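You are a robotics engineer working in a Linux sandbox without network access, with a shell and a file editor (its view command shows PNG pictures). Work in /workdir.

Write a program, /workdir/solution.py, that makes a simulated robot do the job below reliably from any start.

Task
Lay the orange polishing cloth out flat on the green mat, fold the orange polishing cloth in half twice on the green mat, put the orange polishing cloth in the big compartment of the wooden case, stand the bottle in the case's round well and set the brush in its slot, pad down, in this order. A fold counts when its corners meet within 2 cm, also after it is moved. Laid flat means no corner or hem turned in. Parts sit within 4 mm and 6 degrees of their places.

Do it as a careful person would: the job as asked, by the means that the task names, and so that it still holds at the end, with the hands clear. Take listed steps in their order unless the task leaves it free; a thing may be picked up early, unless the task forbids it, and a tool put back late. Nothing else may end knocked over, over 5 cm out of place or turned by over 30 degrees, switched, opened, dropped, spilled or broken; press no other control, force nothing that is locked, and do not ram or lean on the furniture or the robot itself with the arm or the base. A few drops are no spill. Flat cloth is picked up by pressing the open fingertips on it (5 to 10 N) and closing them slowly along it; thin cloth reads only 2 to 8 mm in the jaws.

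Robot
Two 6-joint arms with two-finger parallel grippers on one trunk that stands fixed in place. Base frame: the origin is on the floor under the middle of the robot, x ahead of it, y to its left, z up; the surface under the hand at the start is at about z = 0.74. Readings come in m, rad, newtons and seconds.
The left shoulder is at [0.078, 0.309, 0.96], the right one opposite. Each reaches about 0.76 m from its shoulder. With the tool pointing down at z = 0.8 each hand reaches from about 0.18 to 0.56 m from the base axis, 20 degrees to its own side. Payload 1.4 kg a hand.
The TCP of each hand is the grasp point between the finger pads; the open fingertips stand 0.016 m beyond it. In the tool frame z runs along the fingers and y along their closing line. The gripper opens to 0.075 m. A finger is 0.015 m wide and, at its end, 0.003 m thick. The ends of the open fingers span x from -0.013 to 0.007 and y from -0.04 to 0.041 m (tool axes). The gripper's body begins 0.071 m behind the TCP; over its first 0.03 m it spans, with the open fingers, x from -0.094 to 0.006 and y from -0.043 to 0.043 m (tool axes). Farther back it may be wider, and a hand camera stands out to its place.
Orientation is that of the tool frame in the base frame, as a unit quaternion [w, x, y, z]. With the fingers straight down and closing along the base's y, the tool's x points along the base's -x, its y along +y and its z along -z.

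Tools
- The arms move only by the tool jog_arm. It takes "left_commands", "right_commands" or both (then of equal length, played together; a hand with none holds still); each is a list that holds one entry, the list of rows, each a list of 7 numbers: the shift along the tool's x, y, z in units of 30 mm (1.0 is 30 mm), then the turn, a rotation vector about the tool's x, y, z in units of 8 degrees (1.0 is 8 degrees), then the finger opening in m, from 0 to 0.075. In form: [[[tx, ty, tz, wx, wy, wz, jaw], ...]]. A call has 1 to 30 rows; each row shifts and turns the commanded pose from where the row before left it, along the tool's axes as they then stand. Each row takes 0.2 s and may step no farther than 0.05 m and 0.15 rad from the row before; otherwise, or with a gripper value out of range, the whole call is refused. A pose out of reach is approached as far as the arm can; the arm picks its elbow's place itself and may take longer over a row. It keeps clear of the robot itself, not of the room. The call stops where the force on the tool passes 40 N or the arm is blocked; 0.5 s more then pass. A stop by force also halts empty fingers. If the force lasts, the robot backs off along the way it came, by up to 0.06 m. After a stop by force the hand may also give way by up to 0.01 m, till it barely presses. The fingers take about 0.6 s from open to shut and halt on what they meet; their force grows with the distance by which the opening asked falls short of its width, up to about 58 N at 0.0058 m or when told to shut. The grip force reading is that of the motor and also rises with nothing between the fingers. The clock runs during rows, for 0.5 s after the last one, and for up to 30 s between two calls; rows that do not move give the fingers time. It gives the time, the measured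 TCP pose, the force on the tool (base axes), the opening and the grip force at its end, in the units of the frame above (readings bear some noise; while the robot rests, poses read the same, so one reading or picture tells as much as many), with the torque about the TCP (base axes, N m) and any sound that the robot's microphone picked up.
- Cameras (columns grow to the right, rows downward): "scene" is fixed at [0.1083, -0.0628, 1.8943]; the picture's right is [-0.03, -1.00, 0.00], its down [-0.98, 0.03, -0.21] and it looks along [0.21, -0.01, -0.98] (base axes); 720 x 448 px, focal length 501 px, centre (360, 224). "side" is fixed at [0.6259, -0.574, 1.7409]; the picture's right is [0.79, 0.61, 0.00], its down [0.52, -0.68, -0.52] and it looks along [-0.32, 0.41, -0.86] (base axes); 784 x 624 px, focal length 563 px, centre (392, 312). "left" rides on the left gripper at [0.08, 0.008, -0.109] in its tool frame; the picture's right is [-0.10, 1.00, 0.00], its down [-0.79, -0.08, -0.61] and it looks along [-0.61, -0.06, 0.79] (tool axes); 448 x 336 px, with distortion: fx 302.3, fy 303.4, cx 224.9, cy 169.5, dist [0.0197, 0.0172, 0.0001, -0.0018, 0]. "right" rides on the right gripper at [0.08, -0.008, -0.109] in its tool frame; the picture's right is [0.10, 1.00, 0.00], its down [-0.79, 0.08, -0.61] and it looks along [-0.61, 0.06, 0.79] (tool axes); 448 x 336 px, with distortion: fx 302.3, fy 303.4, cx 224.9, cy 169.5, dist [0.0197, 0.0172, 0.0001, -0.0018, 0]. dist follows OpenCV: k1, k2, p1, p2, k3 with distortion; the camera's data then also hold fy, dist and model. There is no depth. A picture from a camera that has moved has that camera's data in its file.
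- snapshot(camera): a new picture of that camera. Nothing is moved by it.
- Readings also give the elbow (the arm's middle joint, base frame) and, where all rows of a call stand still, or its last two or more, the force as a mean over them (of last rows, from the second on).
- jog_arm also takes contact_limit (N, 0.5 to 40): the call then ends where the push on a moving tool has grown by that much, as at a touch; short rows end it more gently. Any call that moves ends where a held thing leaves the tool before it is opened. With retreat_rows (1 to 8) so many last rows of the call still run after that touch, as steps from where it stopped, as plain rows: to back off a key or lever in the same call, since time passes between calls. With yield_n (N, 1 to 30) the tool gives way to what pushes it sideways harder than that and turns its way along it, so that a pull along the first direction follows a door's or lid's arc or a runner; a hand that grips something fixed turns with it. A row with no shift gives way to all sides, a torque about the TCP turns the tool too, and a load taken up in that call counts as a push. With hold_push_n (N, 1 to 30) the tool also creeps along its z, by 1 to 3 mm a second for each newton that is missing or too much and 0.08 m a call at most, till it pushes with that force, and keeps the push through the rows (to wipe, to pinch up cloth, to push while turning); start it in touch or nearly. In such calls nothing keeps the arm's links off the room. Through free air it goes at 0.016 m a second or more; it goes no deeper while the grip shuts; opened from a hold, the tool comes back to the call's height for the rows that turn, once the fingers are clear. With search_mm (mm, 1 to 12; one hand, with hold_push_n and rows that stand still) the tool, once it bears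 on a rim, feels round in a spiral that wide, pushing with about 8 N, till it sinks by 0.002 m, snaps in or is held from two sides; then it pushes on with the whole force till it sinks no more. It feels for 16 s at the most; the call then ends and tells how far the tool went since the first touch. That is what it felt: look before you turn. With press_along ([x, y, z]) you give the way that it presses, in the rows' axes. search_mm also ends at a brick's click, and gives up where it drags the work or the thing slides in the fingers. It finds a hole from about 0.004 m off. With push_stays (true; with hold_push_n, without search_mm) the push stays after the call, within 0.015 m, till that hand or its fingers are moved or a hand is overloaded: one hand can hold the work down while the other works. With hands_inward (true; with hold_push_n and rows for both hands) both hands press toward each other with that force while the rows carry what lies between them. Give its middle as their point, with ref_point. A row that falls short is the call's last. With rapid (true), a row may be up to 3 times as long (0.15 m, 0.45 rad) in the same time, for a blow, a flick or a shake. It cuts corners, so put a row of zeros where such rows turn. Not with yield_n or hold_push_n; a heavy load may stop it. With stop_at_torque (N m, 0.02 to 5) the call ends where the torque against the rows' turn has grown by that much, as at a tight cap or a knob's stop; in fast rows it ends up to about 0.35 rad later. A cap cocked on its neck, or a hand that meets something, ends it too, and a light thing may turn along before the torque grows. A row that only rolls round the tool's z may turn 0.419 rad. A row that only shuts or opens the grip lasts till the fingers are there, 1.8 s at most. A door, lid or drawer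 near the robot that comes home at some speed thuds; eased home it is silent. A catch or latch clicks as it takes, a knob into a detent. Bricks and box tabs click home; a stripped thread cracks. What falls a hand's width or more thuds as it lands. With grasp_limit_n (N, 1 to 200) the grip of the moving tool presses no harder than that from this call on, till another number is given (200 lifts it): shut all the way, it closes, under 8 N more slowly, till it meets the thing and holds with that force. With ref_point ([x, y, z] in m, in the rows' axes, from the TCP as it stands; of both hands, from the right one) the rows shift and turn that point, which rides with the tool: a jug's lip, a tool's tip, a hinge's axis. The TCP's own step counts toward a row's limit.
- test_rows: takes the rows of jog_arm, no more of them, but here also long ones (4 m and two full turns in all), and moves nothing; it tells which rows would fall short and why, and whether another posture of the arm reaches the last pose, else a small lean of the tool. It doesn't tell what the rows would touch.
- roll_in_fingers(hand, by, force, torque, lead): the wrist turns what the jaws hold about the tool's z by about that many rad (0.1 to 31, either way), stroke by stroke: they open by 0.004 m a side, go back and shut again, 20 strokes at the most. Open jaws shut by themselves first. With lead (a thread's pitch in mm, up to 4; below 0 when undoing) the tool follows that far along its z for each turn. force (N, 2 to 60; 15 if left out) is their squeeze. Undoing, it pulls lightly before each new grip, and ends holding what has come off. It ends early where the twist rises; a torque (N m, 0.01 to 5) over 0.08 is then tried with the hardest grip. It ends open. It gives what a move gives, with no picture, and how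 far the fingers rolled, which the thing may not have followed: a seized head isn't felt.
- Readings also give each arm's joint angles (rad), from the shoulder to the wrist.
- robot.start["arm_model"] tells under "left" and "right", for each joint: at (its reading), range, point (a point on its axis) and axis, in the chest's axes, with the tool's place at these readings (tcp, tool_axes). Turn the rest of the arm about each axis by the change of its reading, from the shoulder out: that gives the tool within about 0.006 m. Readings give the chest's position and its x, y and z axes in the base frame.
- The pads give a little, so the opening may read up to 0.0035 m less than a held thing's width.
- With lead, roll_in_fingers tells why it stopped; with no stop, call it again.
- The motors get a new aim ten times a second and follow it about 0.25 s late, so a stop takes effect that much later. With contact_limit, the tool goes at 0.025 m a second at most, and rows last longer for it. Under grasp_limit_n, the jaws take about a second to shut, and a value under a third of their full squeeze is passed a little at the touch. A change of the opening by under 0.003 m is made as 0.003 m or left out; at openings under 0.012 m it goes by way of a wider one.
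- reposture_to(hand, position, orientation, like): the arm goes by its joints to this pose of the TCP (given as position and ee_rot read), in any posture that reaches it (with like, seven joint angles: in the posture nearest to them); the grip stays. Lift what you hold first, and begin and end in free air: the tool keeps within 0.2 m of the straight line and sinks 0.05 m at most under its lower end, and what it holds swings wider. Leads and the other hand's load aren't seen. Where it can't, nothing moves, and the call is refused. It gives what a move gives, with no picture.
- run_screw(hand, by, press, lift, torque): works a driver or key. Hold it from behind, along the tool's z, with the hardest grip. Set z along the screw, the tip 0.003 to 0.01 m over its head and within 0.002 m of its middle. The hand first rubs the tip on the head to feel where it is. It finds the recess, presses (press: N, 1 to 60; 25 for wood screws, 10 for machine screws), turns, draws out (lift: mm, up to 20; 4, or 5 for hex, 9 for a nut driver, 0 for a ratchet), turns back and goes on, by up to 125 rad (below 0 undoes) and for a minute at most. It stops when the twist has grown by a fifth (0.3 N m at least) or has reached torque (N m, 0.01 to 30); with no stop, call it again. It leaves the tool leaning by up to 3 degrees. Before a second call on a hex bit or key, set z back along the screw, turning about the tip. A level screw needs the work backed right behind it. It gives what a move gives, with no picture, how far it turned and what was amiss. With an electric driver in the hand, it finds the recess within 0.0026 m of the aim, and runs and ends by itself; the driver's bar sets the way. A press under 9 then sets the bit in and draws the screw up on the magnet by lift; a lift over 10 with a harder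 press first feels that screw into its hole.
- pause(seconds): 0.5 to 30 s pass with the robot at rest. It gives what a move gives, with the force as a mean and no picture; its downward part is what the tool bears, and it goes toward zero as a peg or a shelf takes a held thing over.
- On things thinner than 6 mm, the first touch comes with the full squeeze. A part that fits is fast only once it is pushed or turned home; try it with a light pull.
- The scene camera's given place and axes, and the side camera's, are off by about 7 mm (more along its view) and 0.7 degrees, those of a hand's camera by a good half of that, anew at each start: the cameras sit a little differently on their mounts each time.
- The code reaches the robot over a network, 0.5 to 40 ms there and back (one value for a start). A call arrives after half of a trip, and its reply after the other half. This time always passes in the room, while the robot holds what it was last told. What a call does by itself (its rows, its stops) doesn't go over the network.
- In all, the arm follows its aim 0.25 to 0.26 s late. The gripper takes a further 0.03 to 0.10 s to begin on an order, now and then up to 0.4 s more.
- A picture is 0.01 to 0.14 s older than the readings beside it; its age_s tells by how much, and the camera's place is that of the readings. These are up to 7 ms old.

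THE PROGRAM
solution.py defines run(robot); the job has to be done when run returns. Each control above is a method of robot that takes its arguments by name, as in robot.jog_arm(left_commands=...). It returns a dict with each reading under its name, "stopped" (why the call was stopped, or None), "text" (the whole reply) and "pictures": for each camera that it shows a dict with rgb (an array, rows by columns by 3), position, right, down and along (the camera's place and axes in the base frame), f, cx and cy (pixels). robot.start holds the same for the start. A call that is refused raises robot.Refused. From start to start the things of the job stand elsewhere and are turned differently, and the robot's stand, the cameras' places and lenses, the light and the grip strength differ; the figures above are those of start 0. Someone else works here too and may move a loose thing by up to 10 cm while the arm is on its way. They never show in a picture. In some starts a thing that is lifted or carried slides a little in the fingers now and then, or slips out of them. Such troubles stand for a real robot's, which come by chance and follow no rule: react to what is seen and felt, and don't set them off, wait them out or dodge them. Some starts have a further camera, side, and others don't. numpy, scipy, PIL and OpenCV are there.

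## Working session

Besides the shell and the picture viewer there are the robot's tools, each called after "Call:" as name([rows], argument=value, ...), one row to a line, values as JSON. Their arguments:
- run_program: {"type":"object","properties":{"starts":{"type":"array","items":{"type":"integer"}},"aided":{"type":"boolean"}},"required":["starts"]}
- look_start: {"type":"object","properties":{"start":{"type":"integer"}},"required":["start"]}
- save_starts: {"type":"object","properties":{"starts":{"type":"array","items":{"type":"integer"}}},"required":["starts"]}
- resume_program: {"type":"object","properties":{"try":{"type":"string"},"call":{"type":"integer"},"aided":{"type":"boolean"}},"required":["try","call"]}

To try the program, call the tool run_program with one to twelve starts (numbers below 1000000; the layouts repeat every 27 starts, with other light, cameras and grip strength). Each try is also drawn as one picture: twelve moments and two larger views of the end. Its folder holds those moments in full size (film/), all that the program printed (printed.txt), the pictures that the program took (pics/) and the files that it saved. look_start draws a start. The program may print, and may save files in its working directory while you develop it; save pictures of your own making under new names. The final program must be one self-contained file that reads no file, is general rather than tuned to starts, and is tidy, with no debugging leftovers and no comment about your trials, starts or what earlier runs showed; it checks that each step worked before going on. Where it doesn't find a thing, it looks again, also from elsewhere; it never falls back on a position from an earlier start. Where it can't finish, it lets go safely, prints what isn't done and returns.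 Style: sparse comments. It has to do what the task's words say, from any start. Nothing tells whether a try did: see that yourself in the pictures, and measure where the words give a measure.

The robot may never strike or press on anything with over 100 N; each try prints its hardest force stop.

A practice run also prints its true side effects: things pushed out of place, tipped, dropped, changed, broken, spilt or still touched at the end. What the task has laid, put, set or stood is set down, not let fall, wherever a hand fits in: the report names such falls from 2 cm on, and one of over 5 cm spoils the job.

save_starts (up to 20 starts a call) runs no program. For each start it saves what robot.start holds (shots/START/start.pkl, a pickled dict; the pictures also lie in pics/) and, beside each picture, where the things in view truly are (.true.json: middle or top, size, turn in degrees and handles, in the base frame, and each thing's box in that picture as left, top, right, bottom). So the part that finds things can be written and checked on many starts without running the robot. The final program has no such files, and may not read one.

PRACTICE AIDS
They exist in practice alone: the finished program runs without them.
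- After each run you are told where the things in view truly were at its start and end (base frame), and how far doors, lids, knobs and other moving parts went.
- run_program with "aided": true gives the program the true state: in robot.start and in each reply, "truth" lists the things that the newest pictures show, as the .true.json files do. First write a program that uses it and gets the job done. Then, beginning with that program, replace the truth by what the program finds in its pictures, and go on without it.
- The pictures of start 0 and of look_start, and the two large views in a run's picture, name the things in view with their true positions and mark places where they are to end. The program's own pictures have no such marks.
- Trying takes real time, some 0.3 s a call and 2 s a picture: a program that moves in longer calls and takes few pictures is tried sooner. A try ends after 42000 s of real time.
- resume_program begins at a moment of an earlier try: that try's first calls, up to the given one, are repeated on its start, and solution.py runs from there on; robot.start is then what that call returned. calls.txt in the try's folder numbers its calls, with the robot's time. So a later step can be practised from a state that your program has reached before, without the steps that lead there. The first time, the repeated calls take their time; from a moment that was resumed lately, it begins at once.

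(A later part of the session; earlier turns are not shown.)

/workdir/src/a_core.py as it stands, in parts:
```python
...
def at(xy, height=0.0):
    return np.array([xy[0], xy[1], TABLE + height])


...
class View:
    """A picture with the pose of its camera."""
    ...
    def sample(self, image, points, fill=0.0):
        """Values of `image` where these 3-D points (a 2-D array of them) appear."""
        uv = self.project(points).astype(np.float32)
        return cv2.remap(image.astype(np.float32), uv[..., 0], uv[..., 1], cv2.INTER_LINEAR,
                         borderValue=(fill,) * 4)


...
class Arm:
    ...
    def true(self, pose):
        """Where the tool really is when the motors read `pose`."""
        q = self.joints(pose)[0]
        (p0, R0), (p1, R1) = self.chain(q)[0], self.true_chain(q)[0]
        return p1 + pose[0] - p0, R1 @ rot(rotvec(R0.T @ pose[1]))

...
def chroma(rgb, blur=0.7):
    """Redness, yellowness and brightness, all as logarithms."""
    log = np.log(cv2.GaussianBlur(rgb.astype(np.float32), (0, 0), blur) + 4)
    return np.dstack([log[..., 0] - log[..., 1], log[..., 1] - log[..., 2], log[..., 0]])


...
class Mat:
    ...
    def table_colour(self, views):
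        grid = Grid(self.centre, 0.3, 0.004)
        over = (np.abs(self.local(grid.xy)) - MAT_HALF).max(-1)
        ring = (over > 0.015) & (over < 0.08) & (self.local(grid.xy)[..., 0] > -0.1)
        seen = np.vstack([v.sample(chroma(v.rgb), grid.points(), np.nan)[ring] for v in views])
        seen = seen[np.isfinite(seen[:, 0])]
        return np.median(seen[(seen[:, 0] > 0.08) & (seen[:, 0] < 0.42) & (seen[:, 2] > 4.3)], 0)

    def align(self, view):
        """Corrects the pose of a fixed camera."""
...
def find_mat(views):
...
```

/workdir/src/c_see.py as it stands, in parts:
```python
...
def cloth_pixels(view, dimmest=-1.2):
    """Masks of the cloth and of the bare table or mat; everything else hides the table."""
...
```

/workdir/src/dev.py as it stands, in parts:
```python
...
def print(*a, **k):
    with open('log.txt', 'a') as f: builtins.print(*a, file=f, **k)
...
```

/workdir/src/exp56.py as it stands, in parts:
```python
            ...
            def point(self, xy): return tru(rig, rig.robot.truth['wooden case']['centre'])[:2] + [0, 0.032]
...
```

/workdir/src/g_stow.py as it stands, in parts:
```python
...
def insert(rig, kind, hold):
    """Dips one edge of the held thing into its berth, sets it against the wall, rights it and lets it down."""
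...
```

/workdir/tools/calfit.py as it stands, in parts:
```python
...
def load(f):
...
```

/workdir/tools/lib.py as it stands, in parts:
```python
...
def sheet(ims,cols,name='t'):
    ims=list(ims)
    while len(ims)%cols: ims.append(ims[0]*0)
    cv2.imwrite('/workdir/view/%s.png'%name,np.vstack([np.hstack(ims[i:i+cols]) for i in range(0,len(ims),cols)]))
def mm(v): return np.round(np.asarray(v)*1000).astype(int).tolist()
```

```bash
cd /workdir && cat src/e_fold.py; cat tools/sum.sh tools/seq.py tools/near.py tools/lib.py tools/last.sh src/full.py
```

```text
# ---------------------------------------------------------------- folding and packing the cloth

FLAT, STRIP, SQUARE = (SIDE, SIDE), (SIDE, SIDE / 2), (SIDE / 2, SIDE / 2)
PSI, CY, CD = 0.05, -0.16, -0.09  # DEV
INSET, PUSH = 0.014, 7.0
GL, EL, GUIDE, H, HL, SPAN, TR, SLOPE, TURNL, TURNR = 0.074, 0.05, 0.075, 0.06, 0.035, 0.06, 0.7, 0.3, 0.1, 0.1  # DEV
GP, LE2, LE3 = 0.036, 1.0, 0.7  # DEV
IL, TL, G1, CL, SK, SR, CX = 0.011, 0.35, 0.046, 0.55, -0.4, 0, 0.008  # DEV


def unmoved(view, shape):
    """Whether a hand's camera still finds the cloth where the survey did."""
    cloth, bare = (view.sample(mask, shape.grid.points(0.004)) > 0.5 for mask in cloth_pixels(view))
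    depth = ndi.distance_transform_edt(shape.mask) - ndi.distance_transform_edt(~shape.mask)
    depth *= shape.grid.step
    steep = np.linalg.norm(shape.grid.xy - view.pos[:2], axis=-1) < 1.6 * (view.pos[2] - TABLE)
    wrong = steep & (bare & (depth > 0.012) | cloth & (depth < -0.015) & (depth > -0.035))
    if wrong.sum() * shape.grid.step ** 2 > 1e-4: print('   unmoved', int(wrong.sum() * shape.grid.step ** 2 * 1e6)); _moved.append((view.__dict__, shape.mask, shape.grid.origin)); pickle.dump(_moved, open('moved.pkl', 'wb'))  # DEV
    return wrong.sum() * shape.grid.step ** 2 < 0.0005


def pinch_middle(rig, places, gap, ease):
    if not pinch(rig, places, gap, PUSH, ease=ease):
        iron(rig, places, min(gap + 0.004, OPEN))
        raise Setback("the pinch missed the cloth")


def fold_once(rig, shape):
    """Both hands lift the cloth by its middle line, give it a quarter turn and lay one half on the other."""
    mat, places, beside = rig.mat, {}, rig.home(rig.right)
    corners = shape.box()[0]
    hems = {side: (corners[1, side] + corners[-1, side]) / 2 for side in (1, -1)}
    centre, across = (hems[1] + hems[-1]) / 2, unit(hems[1] - hems[-1])
    yaw = heading(across) - np.pi / 2
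    for arm, inset, least in ((rig.left, IL, TL), (rig.right, 0.028, 0.0)):
        xy = rim(shape, centre, arm.sign * across) - arm.sign * inset * across
        R = pinch_tool(rig, arm, xy, yaw - np.pi / 2, 0.3, least, beside, [0])
        must(R is not None, "the cloth is out of reach")
        print('   tool %s %.2f %.2f' % (arm.side, facing(R), np.arccos(-R[2, 2])))  # DEV
        places[arm], arm.body, beside = (xy, R), wrap(yaw - facing(R)), tipped(xy, 0, R)
    must(hover(rig, places, GAP) and all(unmoved(rig.look(arm), shape) for arm in places), "the cloth has been moved")
    pinch_middle(rig, places, G1, G1 - 0.027)
    shot(rig, rig.left, 'g'); shot(rig, rig.right, 'g'); say(rig, 'pinched1')  # DEV
    span, middle = between(rig) + 0.006, (tip(rig.left) + tip(rig.right))[:2] / 2

    def go(path, **options):
        must(rig.move({arm: [reach(rig, arm, xy + arm.sign * span / 2 * way(turn + np.pi / 2), height, turn - arm.body,
                                   least, skew * (turn - yaw)) for xy, height, turn in path]
                       for arm, least, skew in ((rig.left, CL, SK), (rig.right, 0.2, SR))}, **options))

    handy = np.array([0.47, np.interp(mat.centre[0], (0.515, 0.575), (-0.145, -0.04))])
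    crease = mat.point(*np.clip(mat.local(handy), (-0.025, -0.075), (0.008, 0.015)))
    turn = mat.yaw + np.pi / 2 + PSI
    go([(middle, 0.06, yaw), (middle, 0.135, yaw)], speed=0.1)
    go([(middle + (crease + 0.18 * way(turn) - middle) * t, 0.135, yaw + (turn - yaw) * t)
        for t in np.linspace(0, 1, 17)[1:]], speed=0.15, rest=4)
    shot(rig, 'side' if 'side' in rig.fixed else 'scene', 'g'); say(rig, 'hang1')  # DEV
    arc = (0.165, 0.105), (0.11, 0.09), (0.06, 0.06), (0.025, 0.03), (0, 0.008)
    go([(crease + s * way(turn), height, turn) for s, height in arc], speed=0.1, rest=1)
    shot(rig, rig.left, 'g'); say(rig, 'down1')  # DEV
    unclasp(rig, rig.arms, 0.02)
    go([(crease - s * way(turn), height, turn) for s, height in ((0.035, 0.01), (0.04, 0.05))], speed=0.08)
    for arm in rig.arms:
        back_off(rig, [arm])
        rig.park(arm)


def rim(shape, centre, outward):
    """The middle of the outline's side that faces this way."""
    d = shape.ring - centre
    far = (d @ outward)[(np.abs(cross(d, outward)) < 0.03) & (d @ outward > 0.03)]
    must(len(far), "the cloth has been moved")
    return centre + np.median(far) * outward


def raise_ridge(rig, hem, crease, yaw):
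    """Gets both layers of the strip's middle line into both hands. A pinch at the hems would leave the lower layer
    behind, so the left hand only starts an arch there, and shuts on it once the right one has drawn it up."""
    left, right = rig.arms
    places = {left: (hem, left.aim[1]), right: (crease, right.aim[1])}

    def bear(*steps):
        must(rig.send({arm: [(arm.pressing(tipped(xy, 0, R), push), jaw) for push, jaw in own]
                       for (arm, (xy, R)), own in zip(places.items(), steps)}))

    c0 = own(rig); order = np.lexsort((c0[:, 2], c0[:, 0] > hem[0]))  # DEV
    def look(s): shot(rig, left, 'f'); checkpoint(rig); print('  [%d] %-8s' % (rig.robot.n, s), str(mm((own(rig) - c0)[order, :2])).replace(' ', ''), 'w', mm([left.width * 10, right.width * 10]), [mm(tip(a) - [*xy, 0]) for a, (xy, R) in places.items()])  # DEV
    must(rig.move({arm: [tipped(xy, h, R) for h in (0.03, 0.012)] for arm, (xy, R) in places.items()}, speed=0.12))
    bear([(push, GL) for push in (0, 3, 6, 9)], [(push, GAP) for push in (0, 2, 5, 7)])
    bear([(9, jaw) for jaw in np.linspace(GL, EL, 7)[1:]],
         [(7, jaw) for jaw in np.linspace(GAP, 0.014, 7)[1:]] + [(LIGHT, jaw) for jaw in (0.014, 0.014, 0.014, 0.007, 0)])
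    look('begun')  # DEV
    rig.move({arm: tipped(xy, HL, R) for arm, (xy, R) in places.items()}, speed=0.08)
    must(clasps(right), "the pinch missed the cloth")
    if GUIDE != EL:  # DEV
        rig.grip([left], GUIDE, 3)  # DEV
    must(rig.move({right: tipped(crease, H, tool(yaw + np.pi / 2, TR))}, speed=0.08))
    must(rig.move({left: tipped(crease + SPAN * unit(hem - crease), HL, tool(yaw - np.pi / 2, 0.65))}, speed=0.08))
    look('lift'); print('   apart', mm(apart({a: a.aim for a in rig.arms})))  # DEV
    rig.grip([left], 0, 10)
    look('shut')  # DEV
    must(clasps(left), "the left hand missed the arch")


def fold_twice(rig, shape):
    """The left hand gets hold of the middle of the strip, lifts it and lays half on half."""
    left, right = rig.arms
    centre, yaw, _ = shape.misfit(STRIP)
    ahead, across = way(yaw), way(yaw + np.pi / 2)
    hem, crease = rim(shape, centre, across) - INSET * across, rim(shape, centre, -across) + 0.011 * across
    tilt = next((t for t in np.arange(0.6, 0.3, -0.02) if clear(rig, tipped(hem, 0, tool(yaw - np.pi / 2, t)))), 0.3)
    places = {left: (hem, tool(yaw - np.pi / 2, tilt)), right: (crease, tool(yaw + np.pi / 2, 0.6))}
    must(all(arm.margin(tipped(xy, 0, R)) > 0.02 for arm, (xy, R) in places.items()), "the cloth is out of reach")
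    left.jaw, right.jaw = GL, GAP
    must(rig.swing({arm: tipped(xy, 0.04, R) for arm, (xy, R) in places.items()}))
    view = rig.look(left)
    keep(rig, 'f', [view])  # DEV
    must(unmoved(view, shape), "the cloth has been moved")
    hem = rim(Shape([view], Grid(hem, 0.06, 0.0005)), centre, across) - INSET * across
    raise_ridge(rig, hem, crease, yaw)
    unclasp(rig, [right], 0.03)
    p, R = right.aim
    must(rig.move({right: [(p + np.r_[-s * across, rise], R) for s, rise in ((0.03, 0.015), (0.06, 0.06))]}, speed=0.1))
    rig.park(right)
    lead(rig, tip(left)[:2], yaw, 0.4, [(0, 0.08, 0)])
    lay_square(rig, 0.4, 0.0)


def lead(rig, origin, tail, tilt, path, speed=0.1, rest=0):
    """Takes the left hand, a crease in its jaws, through (distance towards `tail`, height, lean)."""
    arm, poses = rig.left, []
    extras = sorted(product(np.arange(0, 0.45, 0.05), repeat=2), key=sum)
    for s, height, lean in path:
        options = [tipped(origin + s * way(tail), height, tool(tail - np.pi / 2, tilt + a, lean + b)) for a, b in extras]
        poses.append(next((pose for pose in options if arm.margin(pose) > 0.1), None) or max(options, key=arm.margin))
    must(rig.move({arm: poses}, speed=speed, rest=rest))


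def lay_square(rig, tilt, extra):
    """The hems brush the mat for a stretch before the layers come to lie on each other, so none is left slack."""
    mat = rig.mat
    tail = mat.yaw + 0.5
    end = mat.point(np.clip(0.41 - mat.centre[0], -0.055, -0.03), np.clip(-mat.centre[1], 0.0, 0.06)) - 0.046 * way(tail)
    lead(rig, end, tail, tilt, [(0.22, 0.135 + extra, 0)], rest=2)
    shot(rig, rig.left, 'f'); say(rig, 'hang2')  # DEV
    lead(rig, end, tail, tilt, [(0.21, 0.115 + extra, 0), (0.16, 0.085 + extra, 0.1), (0.1, 0.075 + extra, 0.4),
                                (0.065, 0.052 + extra / 2, 0.7), (0.035, 0.03, LE2), (0, 0.018, LE2)], rest=1)
    shot(rig, rig.left, 'f'); checkpoint(rig)  # DEV
    unclasp(rig, [rig.left], 0.022)
    lead(rig, end, tail, tilt, [(-0.035, 0.03, LE2), (-0.045, 0.07, 0.5)], speed=0.08)


def take_crease(rig, shape):
    """One finger of the left hand bears on the folded cloth while the other wedges under its second crease."""
    arm, stack, gap = rig.left, 0.006, GP
    centre, yaw, _ = shape.misfit(SQUARE)
    yaw = rig.mat.yaw + 0.5 + wrap(yaw - rig.mat.yaw - 0.5, np.pi / 2)
    ahead, inner = way(yaw), centre - 0.035 * way(yaw)

    def closing(width, tilt, rise=0.0):
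        lean = np.arcsin(min(stack / (width + 0.003), 0.55))
        R, toe = tool(yaw - np.pi / 2, tilt, lean), np.array([min(0.005, 0.04 * tilt - 0.003), width / 2, TIP])
        return (at(inner, min(stack, np.sin(lean) * (width + 0.003)) + rise) - R @ toe, R), toe

    def bearing(width, push):
        pose, toe = closing(width, tilt)
        return arm.pressing(pose, push, toe)

    tilt = max(np.arange(0, 0.55, 0.05), key=lambda t: min(0.12, *(arm.margin(closing(w, t)[0]) for w in (gap, 0.006))))
    must(arm.margin(closing(gap, tilt)[0]) > 0.03, "the cloth is out of reach")
    must(hover(rig, {arm: (inner, tool(yaw - np.pi / 2, tilt))}, gap))
    view = rig.look(arm)
    must(unmoved(view, shape), "the cloth has been moved")
    inner = rim(Shape([view], Grid(inner, 0.06, 0.0005), height=0.006), centre, -ahead) + (gap - 0.008) * ahead
    must(rig.move({arm: [closing(gap, tilt, rise)[0] for rise in (0.04, 0.006)]}, speed=0.1))
    rig.send({arm: [(bearing(gap, push), gap) for push in (0, 2.5, 5, 5)]
              + [(bearing(width, 5), width) for width in np.arange(gap - 0.004, 0.011, -0.004)]
              + [(bearing(0.006, 5), 0)] * 2})
    shot(rig, arm, 'h'); say(rig, 'shut tilt %.2f' % tilt)  # DEV
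    must(arm.width > 0.0021 and clasps(arm), "the left hand missed some of the layers")
    lead(rig, tip(arm)[:2], yaw, tilt, [(0.005, 0.03, 0.3), (0.04, 0.08, 0), (0.08, 0.125, 0), (0.08, 0.16, 0)])
    return tilt


def tidy(rig, shape):
    lay_square(rig, take_crease(rig, shape), 0.012)


def pack(rig, shape):
    """The cloth hangs flat from the upright hand; its tail is drawn over the bay's wall to keep all layers taut."""
    tilt = take_crease(rig, shape)
    bay, tail = rig.case.point(BAY), heading(rig.case.R[:, 1])
    lead(rig, bay, tail, tilt, [(0.11, 0.16, 0), (0.11, 0.13, 0)], speed=0.15, rest=2)
    shot(rig, rig.left, 'h'); checkpoint(rig)  # DEV
    lead(rig, bay, tail, tilt, [(0.075, 0.105, 0.1), (0.03, 0.075, 0.4), (-0.005, 0.05, 0.7), (-0.03, 0.03, LE3),
                                (-0.046, 0.022, LE3)], rest=1)
    unclasp(rig, [rig.left], 0.018)
    lead(rig, bay, tail, tilt, [(-0.058, 0.03, LE3), (-0.078, 0.052, LE3), (-0.078, 0.1, 0.5)], speed=0.08)


def on_case(rig):
    """The cloth in or on the case, whose wood is of its hue but darker."""
    rig.left.jaw = OPEN
    view = inspect(rig, rig.left, at(rig.case.point(BAY), FLOOR), 0.24)
    keep(rig, 'bay', [view])  # DEV
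    return Shape([view], Grid(rig.case.point((0, 0)), 0.24, 0.001), height=FLOOR + 0.004, dimmest=-0.55)


def is_packed(rig):
    shape = on_case(rig)
    if shape.area > 0.001: print('   bay', spreadof(rig), mm(shape.misfit(SQUARE)[2]), mm(np.ptp(shape.ring, axis=0)), mm(np.abs([rig.case.local(xy) - BAY for xy in shape.ring]).max(0)))  # DEV
    return shape.fits(SQUARE, 0.014) and max(np.abs(rig.case.local(xy) - BAY).max() for xy in shape.ring) < 0.083


def fetch(rig):
    """Takes hold of the cloth if it lies in the case or on top of it."""
    arm = rig.left
    for _ in range(3):
        rig.park()
        on_table = survey(rig).area
        shape = on_case(rig)
        local = np.abs((shape.grid.xy - rig.case.point(BAY)) @ rig.case.R[:2, :2]).max(-1)
        depth = ndi.distance_transform_edt(shape.mask) * shape.grid.step
        in_bay = depth * (local < 0.045)
        if in_bay.max() > 0.02:
            depth, floor = in_bay, FLOOR
        elif on_table < 0.003 and depth.max() > 0.015:
            floor = RIM
        else:
            return False
        xy = shape.grid.xy.reshape(-1, 2)[np.argmax(depth)]
        R = reach(rig, arm, xy, floor, arm.bearing(xy), 0.1)[1]
        rig.swing({arm: tipped(xy, 0.09, R)}, jaw=GAP)
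        if pinch(rig, {arm: (xy, R)}, GAP, 6.0, floor + 0.003):
            arm.body = 0.0
            carry(rig, {arm: [[*xy, 0.28, facing(R)]]})
            return True
        release(rig, [arm])
    return False


def advance(rig, step, shape, size):
    """Tries the step, and again if the cloth is left as it was; returns the outline that comes of it."""
    for _ in range(3):
        try:
            step(rig, shape)
            done = True
        except Setback as setback:
            print('  setback', step.__name__, setback)  # DEV
            must(not any(arm.holding for arm in rig.arms), setback)
            done = False
        release(rig, rig.arms)
        shape = survey(rig)
        say(rig, step.__name__ + ' %s' % (mm([shape.misfit(z)[2] for z in (FLAT, STRIP, SQUARE)]) if shape.area > 0.001 else None))  # DEV
        if shape.area > 0.001: print('   spread', spreadof(rig), 'extents', mm(cv2.minAreaRect(shape.ring.astype(np.float32))[1]), 'yaw %.2f' % shape.misfit(size)[1])  # DEV
        if done or not shape.fits(size, 0.007 if size == FLAT else 0.012):
            break
    return shape


def fold_and_pack(rig):
    for _ in range(10):
        try:
            shape = advance(rig, fold_once, spread(rig), FLAT)
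            must(shape.fits(STRIP, 0.011), "the first fold is askew")
            shape = advance(rig, fold_twice, shape, STRIP)
            must(shape.fits(SQUARE, 0.016), "the second fold is askew")
            shape = advance(rig, tidy, shape, SQUARE)
            must(shape.fits(SQUARE, 0.009), "the second fold is askew")
            locate_case(rig)
            advance(rig, pack, shape, SQUARE)
            must(is_packed(rig), "the cloth does not lie folded in the case")
            return
        except Setback as setback:
            print("Spreading the cloth anew:", setback)
        if not any(arm.holding for arm in rig.arms):
            fetch(rig)
    raise Failed("the cloth would not stay folded")
#!/bin/bash
# sum.sh n: one line per stage of the newest n runs
cd /workdir; for d in $(ls -d runs/* | tail -$1); do python3 - $d <<'P'
import sys,re
d=sys.argv[1];out=[]
import numpy as np
for l in open(d+'/log.txt'):
    m=re.match(r'\[(\d+) (\d+)s\] +(\S+)',l)
    if m:
        n,t,w=m.groups()
        c=re.search(r'(\[\[.*\]\]) w',l)
        if w=='free': out.append('F'+l.split()[4][1:])
        elif w=='trail': out.append('t')
        elif w=='relay': out.append('R' if 'True' in l else 'r')
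        elif w=='stretch': out.append('s'+l.split()[4])
        elif w=='fold_once':
            c=np.array(eval(c.group(1)))[:,:2]; c=c[np.argsort(c[:,0])]
            out.append('\n   [%s %ss] f1 %s pairs %d %d'%(n,t,re.search(r'fold_once (\[.*?\]|None)',l).group(1).replace(' ',''),np.linalg.norm(c[0]-c[1]),np.linalg.norm(c[2]-c[3])))
        elif w in('fold_twice','tidy','pack'): out.append('[%s] %s %s'%(n,w[-5:],re.search(w+r' (\[.*?\]|None)',l).group(1).split(',')[-1].strip(' ]')))
        elif w=='stowed': out.append('[%s %ss]stowed'%(n,t))
    elif l.startswith('   spread'):
        if 'f1' not in out[-1]: out.append(l.split()[1])
    elif l.startswith('   bay'): out.append('BAY '+' '.join(l.split()[1:3]))
    elif re.match(r'   ! |EXC|Not put|The cloth|Spreading|Trying|  setback|SLIP|   no tool|   not there|   unmoved',l): out.append('{%s}'%re.sub(r'hand out of reach, approached as far as the arm can: row \d+|; the commanded.*|Spreading the cloth','',l.strip())[:110])
print(d[5:],' '.join(out))
P
done
import sys; sys.path.insert(0,'/workdir/tools')
from lib import *
import os
# seq.py run[:first:last] ...: plan views of the surveys
ims=[];H=float(os.environ.get('H',0.24));W=int(os.environ.get('W',196))
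for a in sys.argv[1:]:
    d,*rg=a.split(':'); lo,hi=map(int,rg) if rg else (0,9999)
    for r in recs(glob.glob('/workdir/runs/%s'%d)[0],'survey'):
        if not lo<=r['n']<=hi: continue
        vs=[mk(v) for v in r['views']]; g=Grid(r['mat'][0]+[0,-0.03],H,2*H/(W-1))
        v=max(vs,key=lambda v:-unit(at(r['mat'][0])-v.pos)[2])
        im=v.sample(v.rgb,g.points()).astype(np.uint8)[...,::-1].copy()
        for i,p in enumerate(g.cell(r['own'])): cv2.circle(im,(int(p[1]),int(p[0])),2,[(255,0,0),(255,255,255),(0,0,0),(255,0,255)][i],-1)
        im=im[::-1,::-1].copy()
        cv2.putText(im,'%s %d %s'%(r['run'].split(':')[1],r['n'],''.join(c for c,t in zip('LR',r['tips']) if t is not None)),(3,12),0,0.42,(255,255,255),1)
        ims.append(im)
sheet(ims,int(os.environ.get('C',10)))
import sys; sys.path.insert(0,'/workdir/tools')
from lib import *
ims=[]
for d in sorted(sum((glob.glob('/workdir/runs/'+a) for a in sys.argv[2:]),[])):
    for r in recs(d,'survey'):
        t=r['truth']['orange polishing cloth']
        if t['lies_open']<float(sys.argv[1]): continue
        vs=[mk(v) for v in r['views']]; g=Grid(r['own'][:,:2].mean(0),0.16,0.0014)
        sh=Shape(vs,Grid(r['mat'][0]+[0,-0.1],0.48,0.0015))
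        v=max(vs,key=lambda v:-unit(at(r['mat'][0])-v.pos)[2]/norm(at(r['mat'][0])-v.pos))
        im=v.sample(v.rgb,g.points()).astype(np.uint8)[...,::-1].copy()
        for p in g.cell(sh.ring)[::3]: im[int(np.clip(p[0],0,len(im)-1)),int(np.clip(p[1],0,len(im)-1))]=255
        for p in g.cell(r['own']): cv2.circle(im,(int(p[1]),int(p[0])),2,(255,0,0),-1)
        im=im[::-1,::-1].copy()
        for p,z in zip(len(im)-g.cell(r['own']),r['own'][:,2]):
            q=p+(len(im)/2-p)*0.25
            if z>0.744: cv2.putText(im,'%d'%(1000*(z-.74)),(int(q[1])-6,int(q[0])+4),0,0.4,(0,0,0),1)
        cv2.putText(im,'%s %d v%d open %.2f m%d s%d'%(r['run'].split(':')[1],r['n'],len(vs),t['lies_open'],1000*sh.misfit(FLAT)[2],1000*sh.box()[1]),(3,12),0,0.42,(255,255,255),1)
        ims.append(im)
sheet(ims,8)
import pickle,glob
_s=''.join(open('/workdir/src/%s.py'%p).read() for p in 'a_core b_hands c_see d_spread e_fold f_things g_stow'.split())
exec(_s)
def mk(d):
    v=View.__new__(View); v.__dict__.update(d); return v
def recs(d,*labels):
    for f in sorted(glob.glob(d+'/d[0-9]*.pkl')):
        r=pickle.load(open(f,'rb'))
        if r['label'] in labels: r['run']=d.rstrip('/').split('/')[-1].replace('_start',':'); yield r
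def sheet(ims,cols,name='t'):
    ims=list(ims)
    while len(ims)%cols: ims.append(ims[0]*0)
    cv2.imwrite('/workdir/view/%s.png'%name,np.vstack([np.hstack(ims[i:i+cols]) for i in range(0,len(ims),cols)]))
def mm(v): return np.round(np.asarray(v)*1000).astype(int).tolist()
#!/bin/bash
# last.sh n labels cols W: logs and hand pictures of the newest n runs
cd /workdir; i=0; for d in $(ls -d runs/* | tail -$1); do echo $d; cut -c1-200 $d/log.txt | grep -v "${SKIP:-zzzz}"; CROP=0 python3 tools/raw.py $d $2 $3 $4 && cp view/t.png view/p$i.png; i=$((i+1)); done
python3 - $1 ${PER:-1} <<'P'
import cv2,numpy as np,sys
n,per=int(sys.argv[1]),int(sys.argv[2])
ims=[cv2.imread('view/p%d.png'%i) for i in range(n)]
h=max(i.shape[0] for i in ims)
if per>1: ims=[np.pad(i,((0,h-i.shape[0]),(0,0),(0,0))) for i in ims]
while len(ims)%per: ims.append(ims[0]*0)
cv2.imwrite('view/t.png',np.vstack([np.hstack(ims[i:i+per]) for i in range(0,len(ims),per)]))
P
def main(robot):
    global LIMIT
    LIMIT = 1500
    real_run(Spy(robot))
```

```bash
cd /workdir && cut -c1-200 runs/124_start5/log.txt | head -70; ls runs/124_start5 | head -30; python3 -c "
import json
d=json.load(open('shots/5/pics/000_scene.true.json'))
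print(json.dumps([x for x in (d if isinstance(d,list) else d['things']) if 'cloth' in x['name']]))"
```

```text
[41 46s] cal
[45 59s] free area 0.24 stray 50 open 0.23 top 53 [[-15,-194,1],[3,-272,1],[50,-391,1],[29,-266,10]] w [251, 251]
   take right [48, -393] c2 miss 2 body -3.1 tilt 0.00 gap 42 w 30
[57 82s] trail right far 0.257 open 0.33 top 42 [[-58,-74,1],[-29,-148,1],[73,-339,31],[58,-252,2]] w [251, 30]
   take left [-58, -72] c0 miss 1 body 0.0 tilt 0.20 gap 40 w 23
[65 105s]   hang 0.242 of 0.246 open 0.19 top 251 [[-166,106,251],[-170,-42,61],[-143,-186,224],[-142,-100,142]] w [23, 30]
[71 114s] folded open 0.49 top 45 [[74,102,45],[-60,-44,17],[106,-178,8],[60,-97,1]] w [23, 251]
   corners [([51, -164], 255, 5.5, 0.96, ''), ([102, -175], 265, 12.3, 0.99, 'T'), ([84, 102], 13, 14.9, 0.86, '')]
   take right [-66, -52] c1 miss 10 body -0.8 tilt 0.40 gap 46 w 21
   clean False 186
[79 133s]   hang 0.192 of 0.198 open 0.23 top 250 [[-177,80,250],[-176,-136,212],[-162,-194,59],[-112,12,24]] w [23, 21]
[87 144s] free area 0.74 stray 11 open 0.72 top 25 [[57,79,22],[69,-138,15],[-49,-222,1],[-101,22,1]] w [253, 251]
[87 144s] relay clean True open 0.72 top 25 [[57,79,22],[69,-138,15],[-49,-222,1],[-101,22,1]] w [253, 251]
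   take left [-102, 23] c3 miss 1 body 0.8 tilt 0.30 gap 46 w 23
   take right [-51, -221] c2 miss 2 body -0.8 tilt 0.30 gap 46 w 21
[96 169s]   hang 0.234 of 0.238 open 0.13 top 238 [[167,103,28],[164,-139,44],[177,-163,224],[181,90,209]] w [23, 21]
[108 185s] free area 0.89 stray 12 open 0.87 top 25 [[131,86,1],[104,-162,1],[-133,-157,1],[-69,70,1]] w [249, 247]
[108 185s] relay clean False open 0.87 top 25 [[131,86,1],[104,-162,1],[-133,-157,1],[-69,70,1]] w [249, 247]
   take left [-91, 72] c3 miss 21 body 0.8 tilt 0.30 gap 46 w 21
   take right [-140, -158] c2 miss 7 body -0.8 tilt 0.30 gap 46 w 19
[117 205s]   hang 0.234 of 0.241 open 0.17 top 240 [[-156,128,54],[-137,-116,32],[-161,-158,207],[-152,82,188]] w [23, 19]
[125 216s] free area 0.76 stray 13 open 0.74 top 29 [[-70,126,6],[-83,-121,15],[80,-157,1],[59,81,1]] w [253, 249]
[125 216s] relay clean True open 0.74 top 29 [[-70,126,6],[-83,-121,15],[80,-157,1],[59,81,1]] w [253, 249]
   take left [-70, 124] c0 miss 1 body 0.8 tilt 0.30 gap 46 w 17
   take right [-79, -130] c1 miss 9 body -0.8 tilt 0.30 gap 46 w 27
[134 236s]   hang 0.228 of 0.236 open 0.14 top 239 [[-162,90,209],[-169,-147,203],[-159,-191,47],[-119,47,28]] w [17, 27]
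[142 246s] free area 0.82 stray 16 open 0.80 top 21 [[78,87,5],[78,-154,8],[-83,-188,2],[-76,47,1]] w [255, 249]
[142 246s] relay clean False open 0.80 top 21 [[78,87,5],[78,-154,8],[-83,-188,2],[-76,47,1]] w [255, 249]
   take left [-76, 65] c3 miss 17 body 0.8 tilt 0.30 gap 46 w 17
   take right [-84, -188] c2 miss 1 body -0.8 tilt 0.30 gap 46 w 17
[151 269s]   hang 0.230 of 0.237 open 0.21 top 239 [[-150,141,73],[-138,-104,39],[-160,-159,209],[-172,73,200]] w [17, 17]
[159 280s] free area 0.72 stray 15 open 0.70 top 21 [[-39,140,3],[-73,-104,13],[70,-160,1],[60,70,1]] w [249, 249]
   take right [-40, 137] c0 miss 2 body -2.6 tilt 0.60 gap 42 w 23
[172 314s] trail right far 0.260 open 0.32 top 53 [[72,-327,14],[26,-106,3],[-71,-75,8],[24,-174,2]] w [249, 23]
   take left [-73, -77] c2 miss 3 body 0.0 tilt 0.20 gap 40 w 23
[180 333s]   hang 0.248 of 0.246 open 0.24 top 249 [[-135,-172,215],[-140,12,123],[-163,105,249],[-177,-44,79]] w [23, 23]
[186 341s] folded open 0.38 top 43 [[107,-171,1],[-4,15,1],[77,102,43],[-45,-43,14]] w [23, 253]
   corners [([91, -131], 221, 17.1, 0.32, ''), ([98, -174], 264, 19.9, 0.98, 'T'), ([-54, -57], 201, 22.5, 0.76, '')]
   take right [-59, -53] c3 miss 17 body -0.8 tilt 0.40 gap 46 w 23
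   clean False 187
[194 360s]   hang 0.197 of 0.199 open 0.23 top 246 [[-150,-168,65],[-134,71,116],[-173,83,245],[-177,-128,220]] w [23, 23]
[202 371s] free area 0.57 stray 39 open 0.56 top 34 [[-52,-168,1],[20,74,1],[98,99,1],[65,-129,25]] w [253, 253]
   take right [-52, -166] c0 miss 2 body 0.0 tilt 0.00 gap 42 w 15
[214 391s] trail right far 0.286 open 0.34 top 37 [[57,-347,33],[-56,-149,1],[-82,-52,21],[-21,-171,2]] w [253, 17]
   take left [-82, -55] c2 miss 2 body 0.0 tilt 0.10 gap 40 w 25
[222 420s]   hang 0.275 of 0.276 open 0.17 top 251 [[-172,-207,223],[-161,18,109],[-181,132,242],[-165,-10,125]] w [25, 15]
[228 429s] folded open 0.36 top 40 [[73,-206,1],[-17,15,1],[62,129,33],[4,-14,4]] w [25, 245]
   corners [([-18, 27], 127, 3.3, 0.94, ''), ([76, -211], 315, 16.6, 0.9, 'T'), ([99, 57], 49, 46.9, 0.9, '')]
[234 439s] trail left far 0.301 open 0.38 top 75 [[-61,-70,12],[-52,157,1],[41,243,71],[8,67,3]] w [25, 245]
   take right [-63, -68] c0 miss 2 body 0.0 tilt 0.00 gap 40 w 27
[242 457s]   hang 0.285 of 0.286 open 0.19 top 256 [[-162,-204,246],[-163,-18,131],[-177,136,240],[-156,-63,173]] w [25, 27]
[248 466s] folded open 0.30 top 47 [[79,-202,41],[-4,-13,1],[85,141,22],[53,-64,2]] w [255, 27]
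   corners [([-2, -12], 187, 13.4, 0.99, 'T'), ([75, -154], 25, 39.4, -0.81, ''), ([93, 140], 318, 47.1, 0.96, 'T')]
   take left [0, -21] c1 miss 9 body 0.8 tilt 0.35 gap 46 w 21
   clean False 181
[256 481s]   hang 0.178 of 0.193 open 0.17 top 256 [[-186,-148,237],[-171,67,230],[-126,104,76],[-139,-83,149]] w [21, 27]
[264 492s] free area 0.30 stray 51 open 0.32 top 29 [[82,-156,21],[65,64,21],[1,136,10],[74,-85,11]] w [251, 245]
   take right [162, -85] c3 miss 87 body 3.0 tilt 0.65 gap 42 w 17
[276 522s] trail right far 0.236 open 0.32 top 51 [[11,-328,1],[-36,-83,2],[20,-120,3],[3,-215,16]] w [251, 17]
   take left [-40, -79] c1 miss 5 body 0.0 tilt 0.30 gap 40 w 19
[284 550s]   hang 0.223 of 0.228 open 0.22 top 250 [[-193,-121,161],[-167,98,242],[-130,4,32],[-186,-152,136]] w [19, 17]
[290 558s] folded open 0.49 top 36 [[1,-120,15],[71,92,36],[-94,2,6],[4,-122,28]] w [19, 249]
   corners [([-96, 5], 191, 1.9, 1.0, 'T'), ([93, -136], 211, 5.3, 0.97, ''), ([88, 91], 17, 9.9, 0.81, '')]
   take right [-94, 5] c2 miss 2 body -0.8 tilt 0.50 gap 46 w 23
   clean True 183
[298 579s]   hang 0.198 of 0.208 open 0.13 top 240 [[170,-44,39],[153,76,226],[158,-141,220],[179,-143,37]] w [19, 23]
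[310 595s] free area 0.73 stray 18 open 0.72 top 26 [[91,-76,1],[-108,70,7],[-134,-140,1],[104,-154,16]] w [249, 245]
[310 595s] relay clean False open 0.72 top 26 [[91,-76,1],[-108,70,7],[-134,-140,1],[104,-154,16]] w [249, 245]
   ! stopped 316 stopped in row 3 (left hand): the held thing left the tool; the commanded pose is now the measured one
   take left [-101, 75] c1 miss 8 body 0.8 tilt 0.30 gap 46 w 25
calls.txt
d001.pkl
d002.pkl
d003.pkl
d004.pkl
d005.pkl
d006.pkl
d007.pkl
d008.pkl
d009.pkl
d010.pkl
d011.pkl
d012.pkl
d013.pkl
d014.pkl
d015.pkl
d016.pkl
d017.pkl
d018.pkl
d019.pkl
d020.pkl
d021.pkl
d022.pkl
d023.pkl
d024.pkl
d025.pkl
d026.pkl
d027.pkl
d028.pkl
d029.pkl
[{"name": "orange polishing cloth", "centre": [0.467, -0.252, 0.757], "corners": [[0.474, -0.377, 0.745], [0.525, -0.346, 0.741], [0.503, -0.169, 0.755], [0.46, -0.149, 0.741]], "top_z": 0.793, "own_corners": [[0.46, -0.149, 0.741], [0.478, -0.227, 0.741], [0.525, -0.346, 0.741], [0.504, -0.221, 0.75]], "lies_open": 0.23, "box": [206, 175, 268, 219]}]
```

```bash
cd /workdir && W=190 C=10 python3 tools/seq.py 124_start5:0:330 124_start1:0:300 124_start9:0:250
```

```text
(no output)
```

View /workdir/view/t.png

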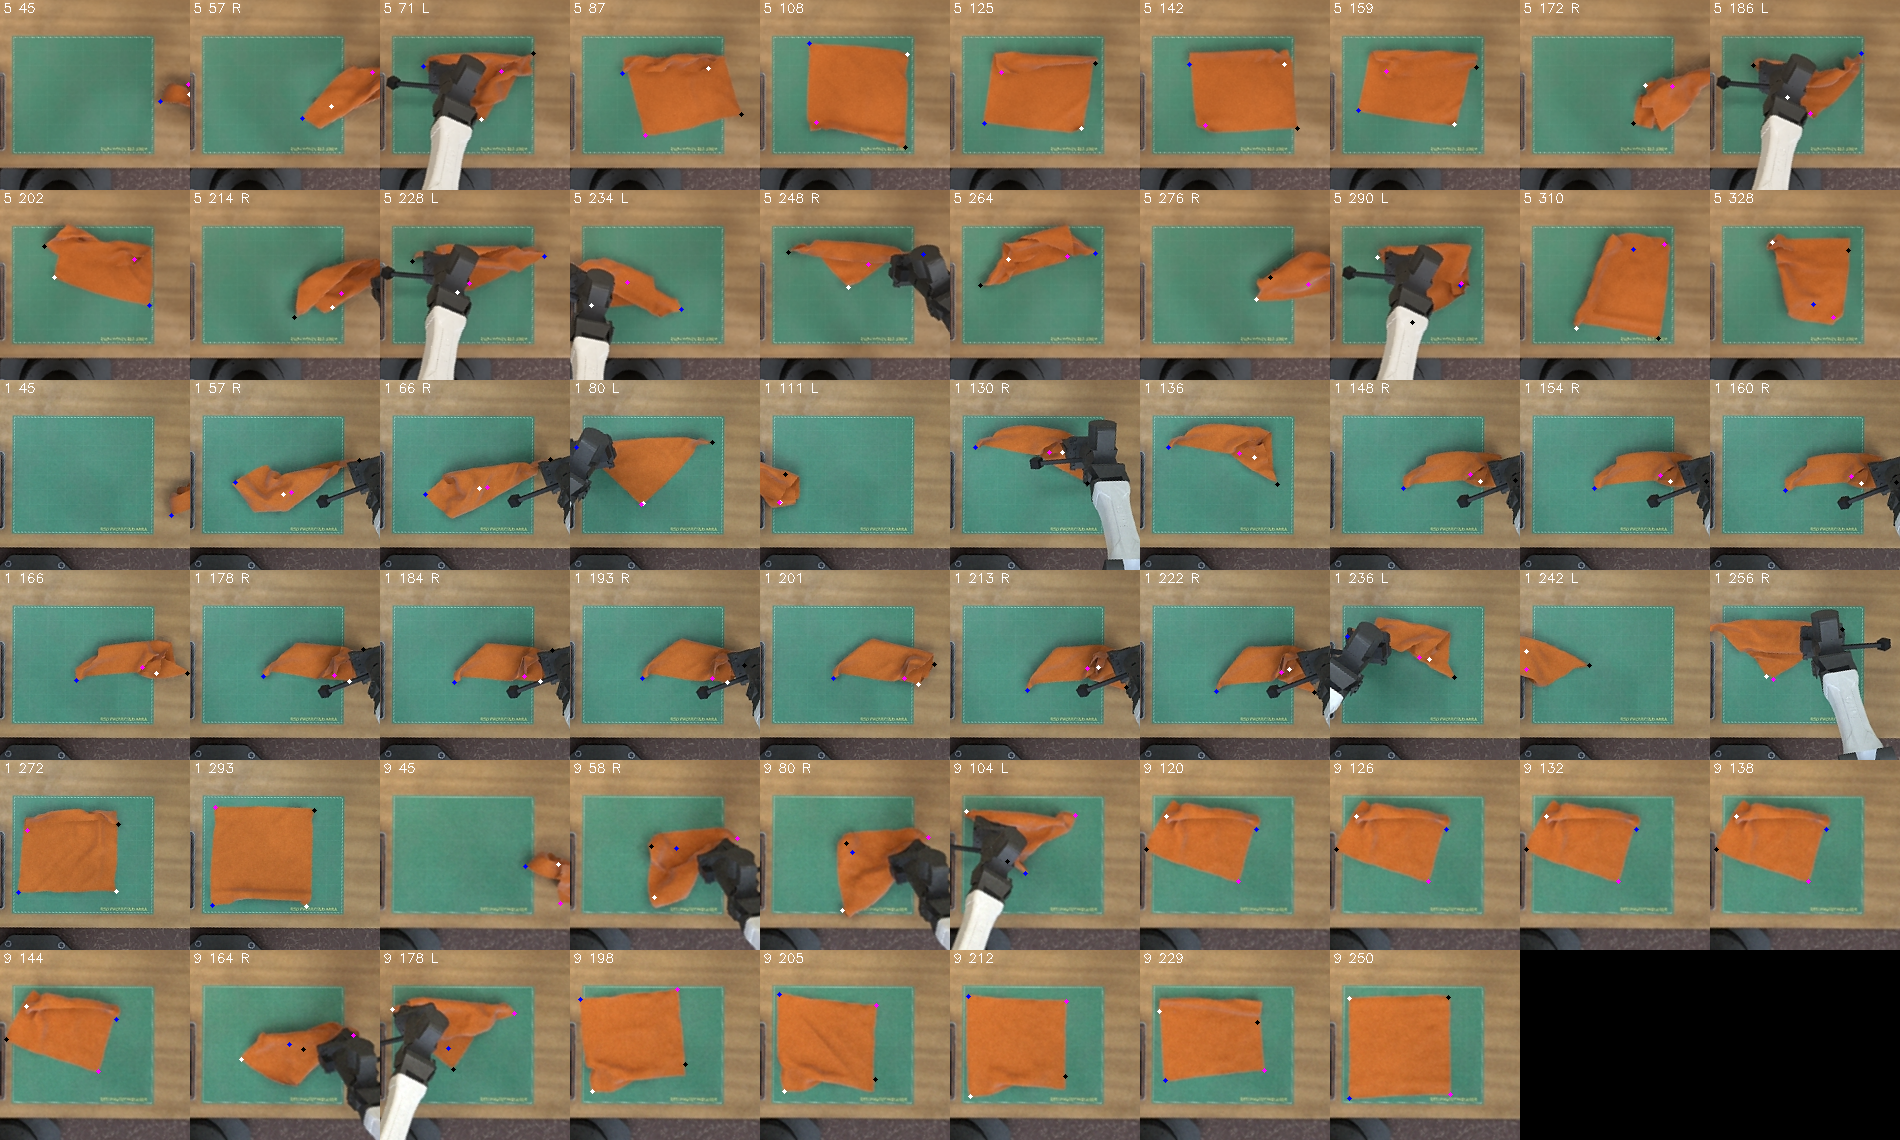

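```bash
cd /workdir && cat > tools/t6.py <<'E'
import sys; sys.path.insert(0,'/workdir/tools')
from lib import *
ims=[]
for s in range(40):
    st=pickle.load(open('shots/%d/start.pkl'%s,'rb'))
    names=[n for n in ('scene','side') if n in st['pictures']]
    vs=[View(st['pictures'][n]) for n in names]
    mat=find_mat(vs)
    if mat is None: print(s,'no mat'); continue
    out=[]
    for v in vs:
        mat.align(v); v.wood=mat.table_colour([v])
        xs=np.arange(-0.15,-0.26,-0.001); ys=np.arange(0.3,-0.3,-0.003)
        P=np.array([[at(mat.point(x,y)) for y in ys] for x in xs])
        bare=v.sample(cloth_pixels(v)[1],P)>0.5
        t=v.sample(chroma(v.rgb),P)
        ok=bare[8:20].all(0)
        d=np.abs(t[4:]-t[:-4]).sum(-1)[:,ok]
        prof=np.median(d,1); prof[:10]=0
        out.append((int(1000*xs[2+np.argmax(prof)]),round(float(prof.max()),2),int(ok.sum())))
        if s<20: ims.append(v.sample(v.rgb,P).astype(np.uint8)[...,::-1])
    print(s,mm(mat.centre),out,end=' | ')
sheet(ims,8)
E
python3 tools/t6.py; echo; grep -H "hang \|clean" runs/124_*/log.txt | cut -c1-60 | awk -F'[][ ]' '{print}' | grep "hang" | awk '{split($1,a,"["); if (a[2]+0<200) printf "%s %s %s; ", $1,$4,$6}' | sed 's/runs\/124_//g; s/\/log.txt//g'
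```

```text
0 [472, -164] [(-232, 0.83, 151), (-186, 0.8, 200)] | 1 [522, -154] [(-185, 0.8, 137), (-184, 0.51, 200)] | 2 [520, -2] [(-185, 0.74, 200), (-185, 0.6, 200)] | 3 [512, -151] [(-186, 0.76, 117), (-185, 0.61, 200)] | 4 [475, -156] [(-188, 0.43, 159), (-185, 0.5, 161)] | 5 [476, 34] [(-186, 0.54, 200), (-185, 0.5, 200)] | 6 [473, -103] [(-186, 0.68, 167), (-185, 0.47, 200)] | 7 [516, -162] [(-236, 0.69, 151), (-185, 0.66, 200)] | 8 [426, -53] [(-186, 0.44, 172), (-184, 0.49, 200)] | 9 [510, -101] [(-187, 0.44, 200), (-185, 0.65, 200)] | 10 [480, -106] [(-187, 0.54, 124), (-184, 0.54, 200)] | 11 [480, -103] [(-186, 0.66, 145), (-185, 0.7, 200)] | 12 [472, -6] [(-187, 0.65, 148), (-185, 0.69, 200)] | 13 [475, -98] [(-186, 0.59, 200), (-185, 0.52, 200)] | 14 [518, -57] [(-186, 0.67, 200), (-186, 0.79, 200)] | 15 [473, -55] [(-186, 0.64, 143), (-185, 0.49, 200)] | 16 [425, -99] [(-186, 0.73, 165), (-184, 0.59, 200)] | 17 [529, -52] [(-186, 0.57, 200), (-186, 0.85, 191)] | 18 [529, -103] [(-187, 0.42, 163), (-186, 0.78, 200)] | 19 [480, -166] [(-236, 0.83, 167), (-185, 0.59, 200)] | 20 [425, 0] [(-188, 0.43, 185), (-185, 0.52, 200)] | 21 [577, -56] [(-187, 0.59, 200), (-185, 0.62, 200)] | 22 [521, -50] [(-186, 0.71, 200), (-193, 0.86, 200)] | 23 [517, -98] [(-187, 0.46, 154), (-185, 0.76, 200)] | 24 [474, -44] [(-187, 0.71, 161), (-185, 0.57, 200)] | 25 [473, -99] [(-186, 0.51, 127), (-185, 0.47, 200)] | 26 [532, -156] [(-185, 0.86, 148), (-184, 0.57, 200)] | 27 [476, -139] [(-187, 0.48, 161), (-184, 0.45, 200)] | 28 [515, -156] [(-215, 0.82, 166), (-185, 0.53, 200)] | 29 [533, -14] [(-186, 0.49, 200), (-185, 0.55, 200)] | 30 [531, -157] [(-185, 0.75, 200), (-185, 0.72, 200)] | 31 [477, -147] [(-220, 0.85, 150), (-185, 0.77, 200)] | 32 [477, 46] [(-258, 0.79, 174),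 (-185, 0.83, 200)] | 33 [480, -102] [(-225, 0.84, 149), (-185, 0.42, 200)] | 34 [528, -159] [(-185, 0.76, 147), (-184, 0.49, 200)] | 35 [427, -53] [(-202, 0.67, 170), (-184, 0.42, 160)] | 36 [526, -109] [(-185, 0.69, 200), (-185, 0.91, 151)] | 37 [484, -94] [(-214, 0.74, 154), (-185, 0.61, 178)] | 38 [471, -106] [(-226, 0.76, 151), (-185, 0.92, 194)] | 39 [476, 0] [(-187, 0.68, 114), (-185, 0.63, 200)] | 
start1:[74 0.286 0.282; start1:[124 0.210 0.217; start12:[65 0.217 0.216; start12:[79 0.215 0.224; start12:[100 0.228 0.238; start16:[65 0.275 0.276; start16:[79 0.210 0.213; start2:[66 0.202 0.204; start2:[80 0.189 0.198; start20:[66 0.229 0.232; start20:[80 0.199 0.203; start20:[97 0.234 0.238; start20:[118 0.234 0.240; start20:[135 0.216 0.227; start20:[152 0.235 0.238; start20:[184 0.274 0.276; start21:[65 0.192 0.193; start21:[79 0.167 0.167; start21:[107 0.259 0.257; start21:[121 0.218 0.228; start21:[142 0.239 0.243; start21:[159 0.236 0.238; start5:[65 0.242 0.246; start5:[79 0.192 0.198; start5:[96 0.234 0.238; start5:[117 0.234 0.241; start5:[134 0.228 0.236; start5:[151 0.230 0.237; start5:[180 0.248 0.246; start5:[194 0.197 0.199; start9:[98 0.231 0.231; start9:[112 0.160 0.160; start9:[172 0.259 0.259; start9:[186 0.201 0.208; 
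```

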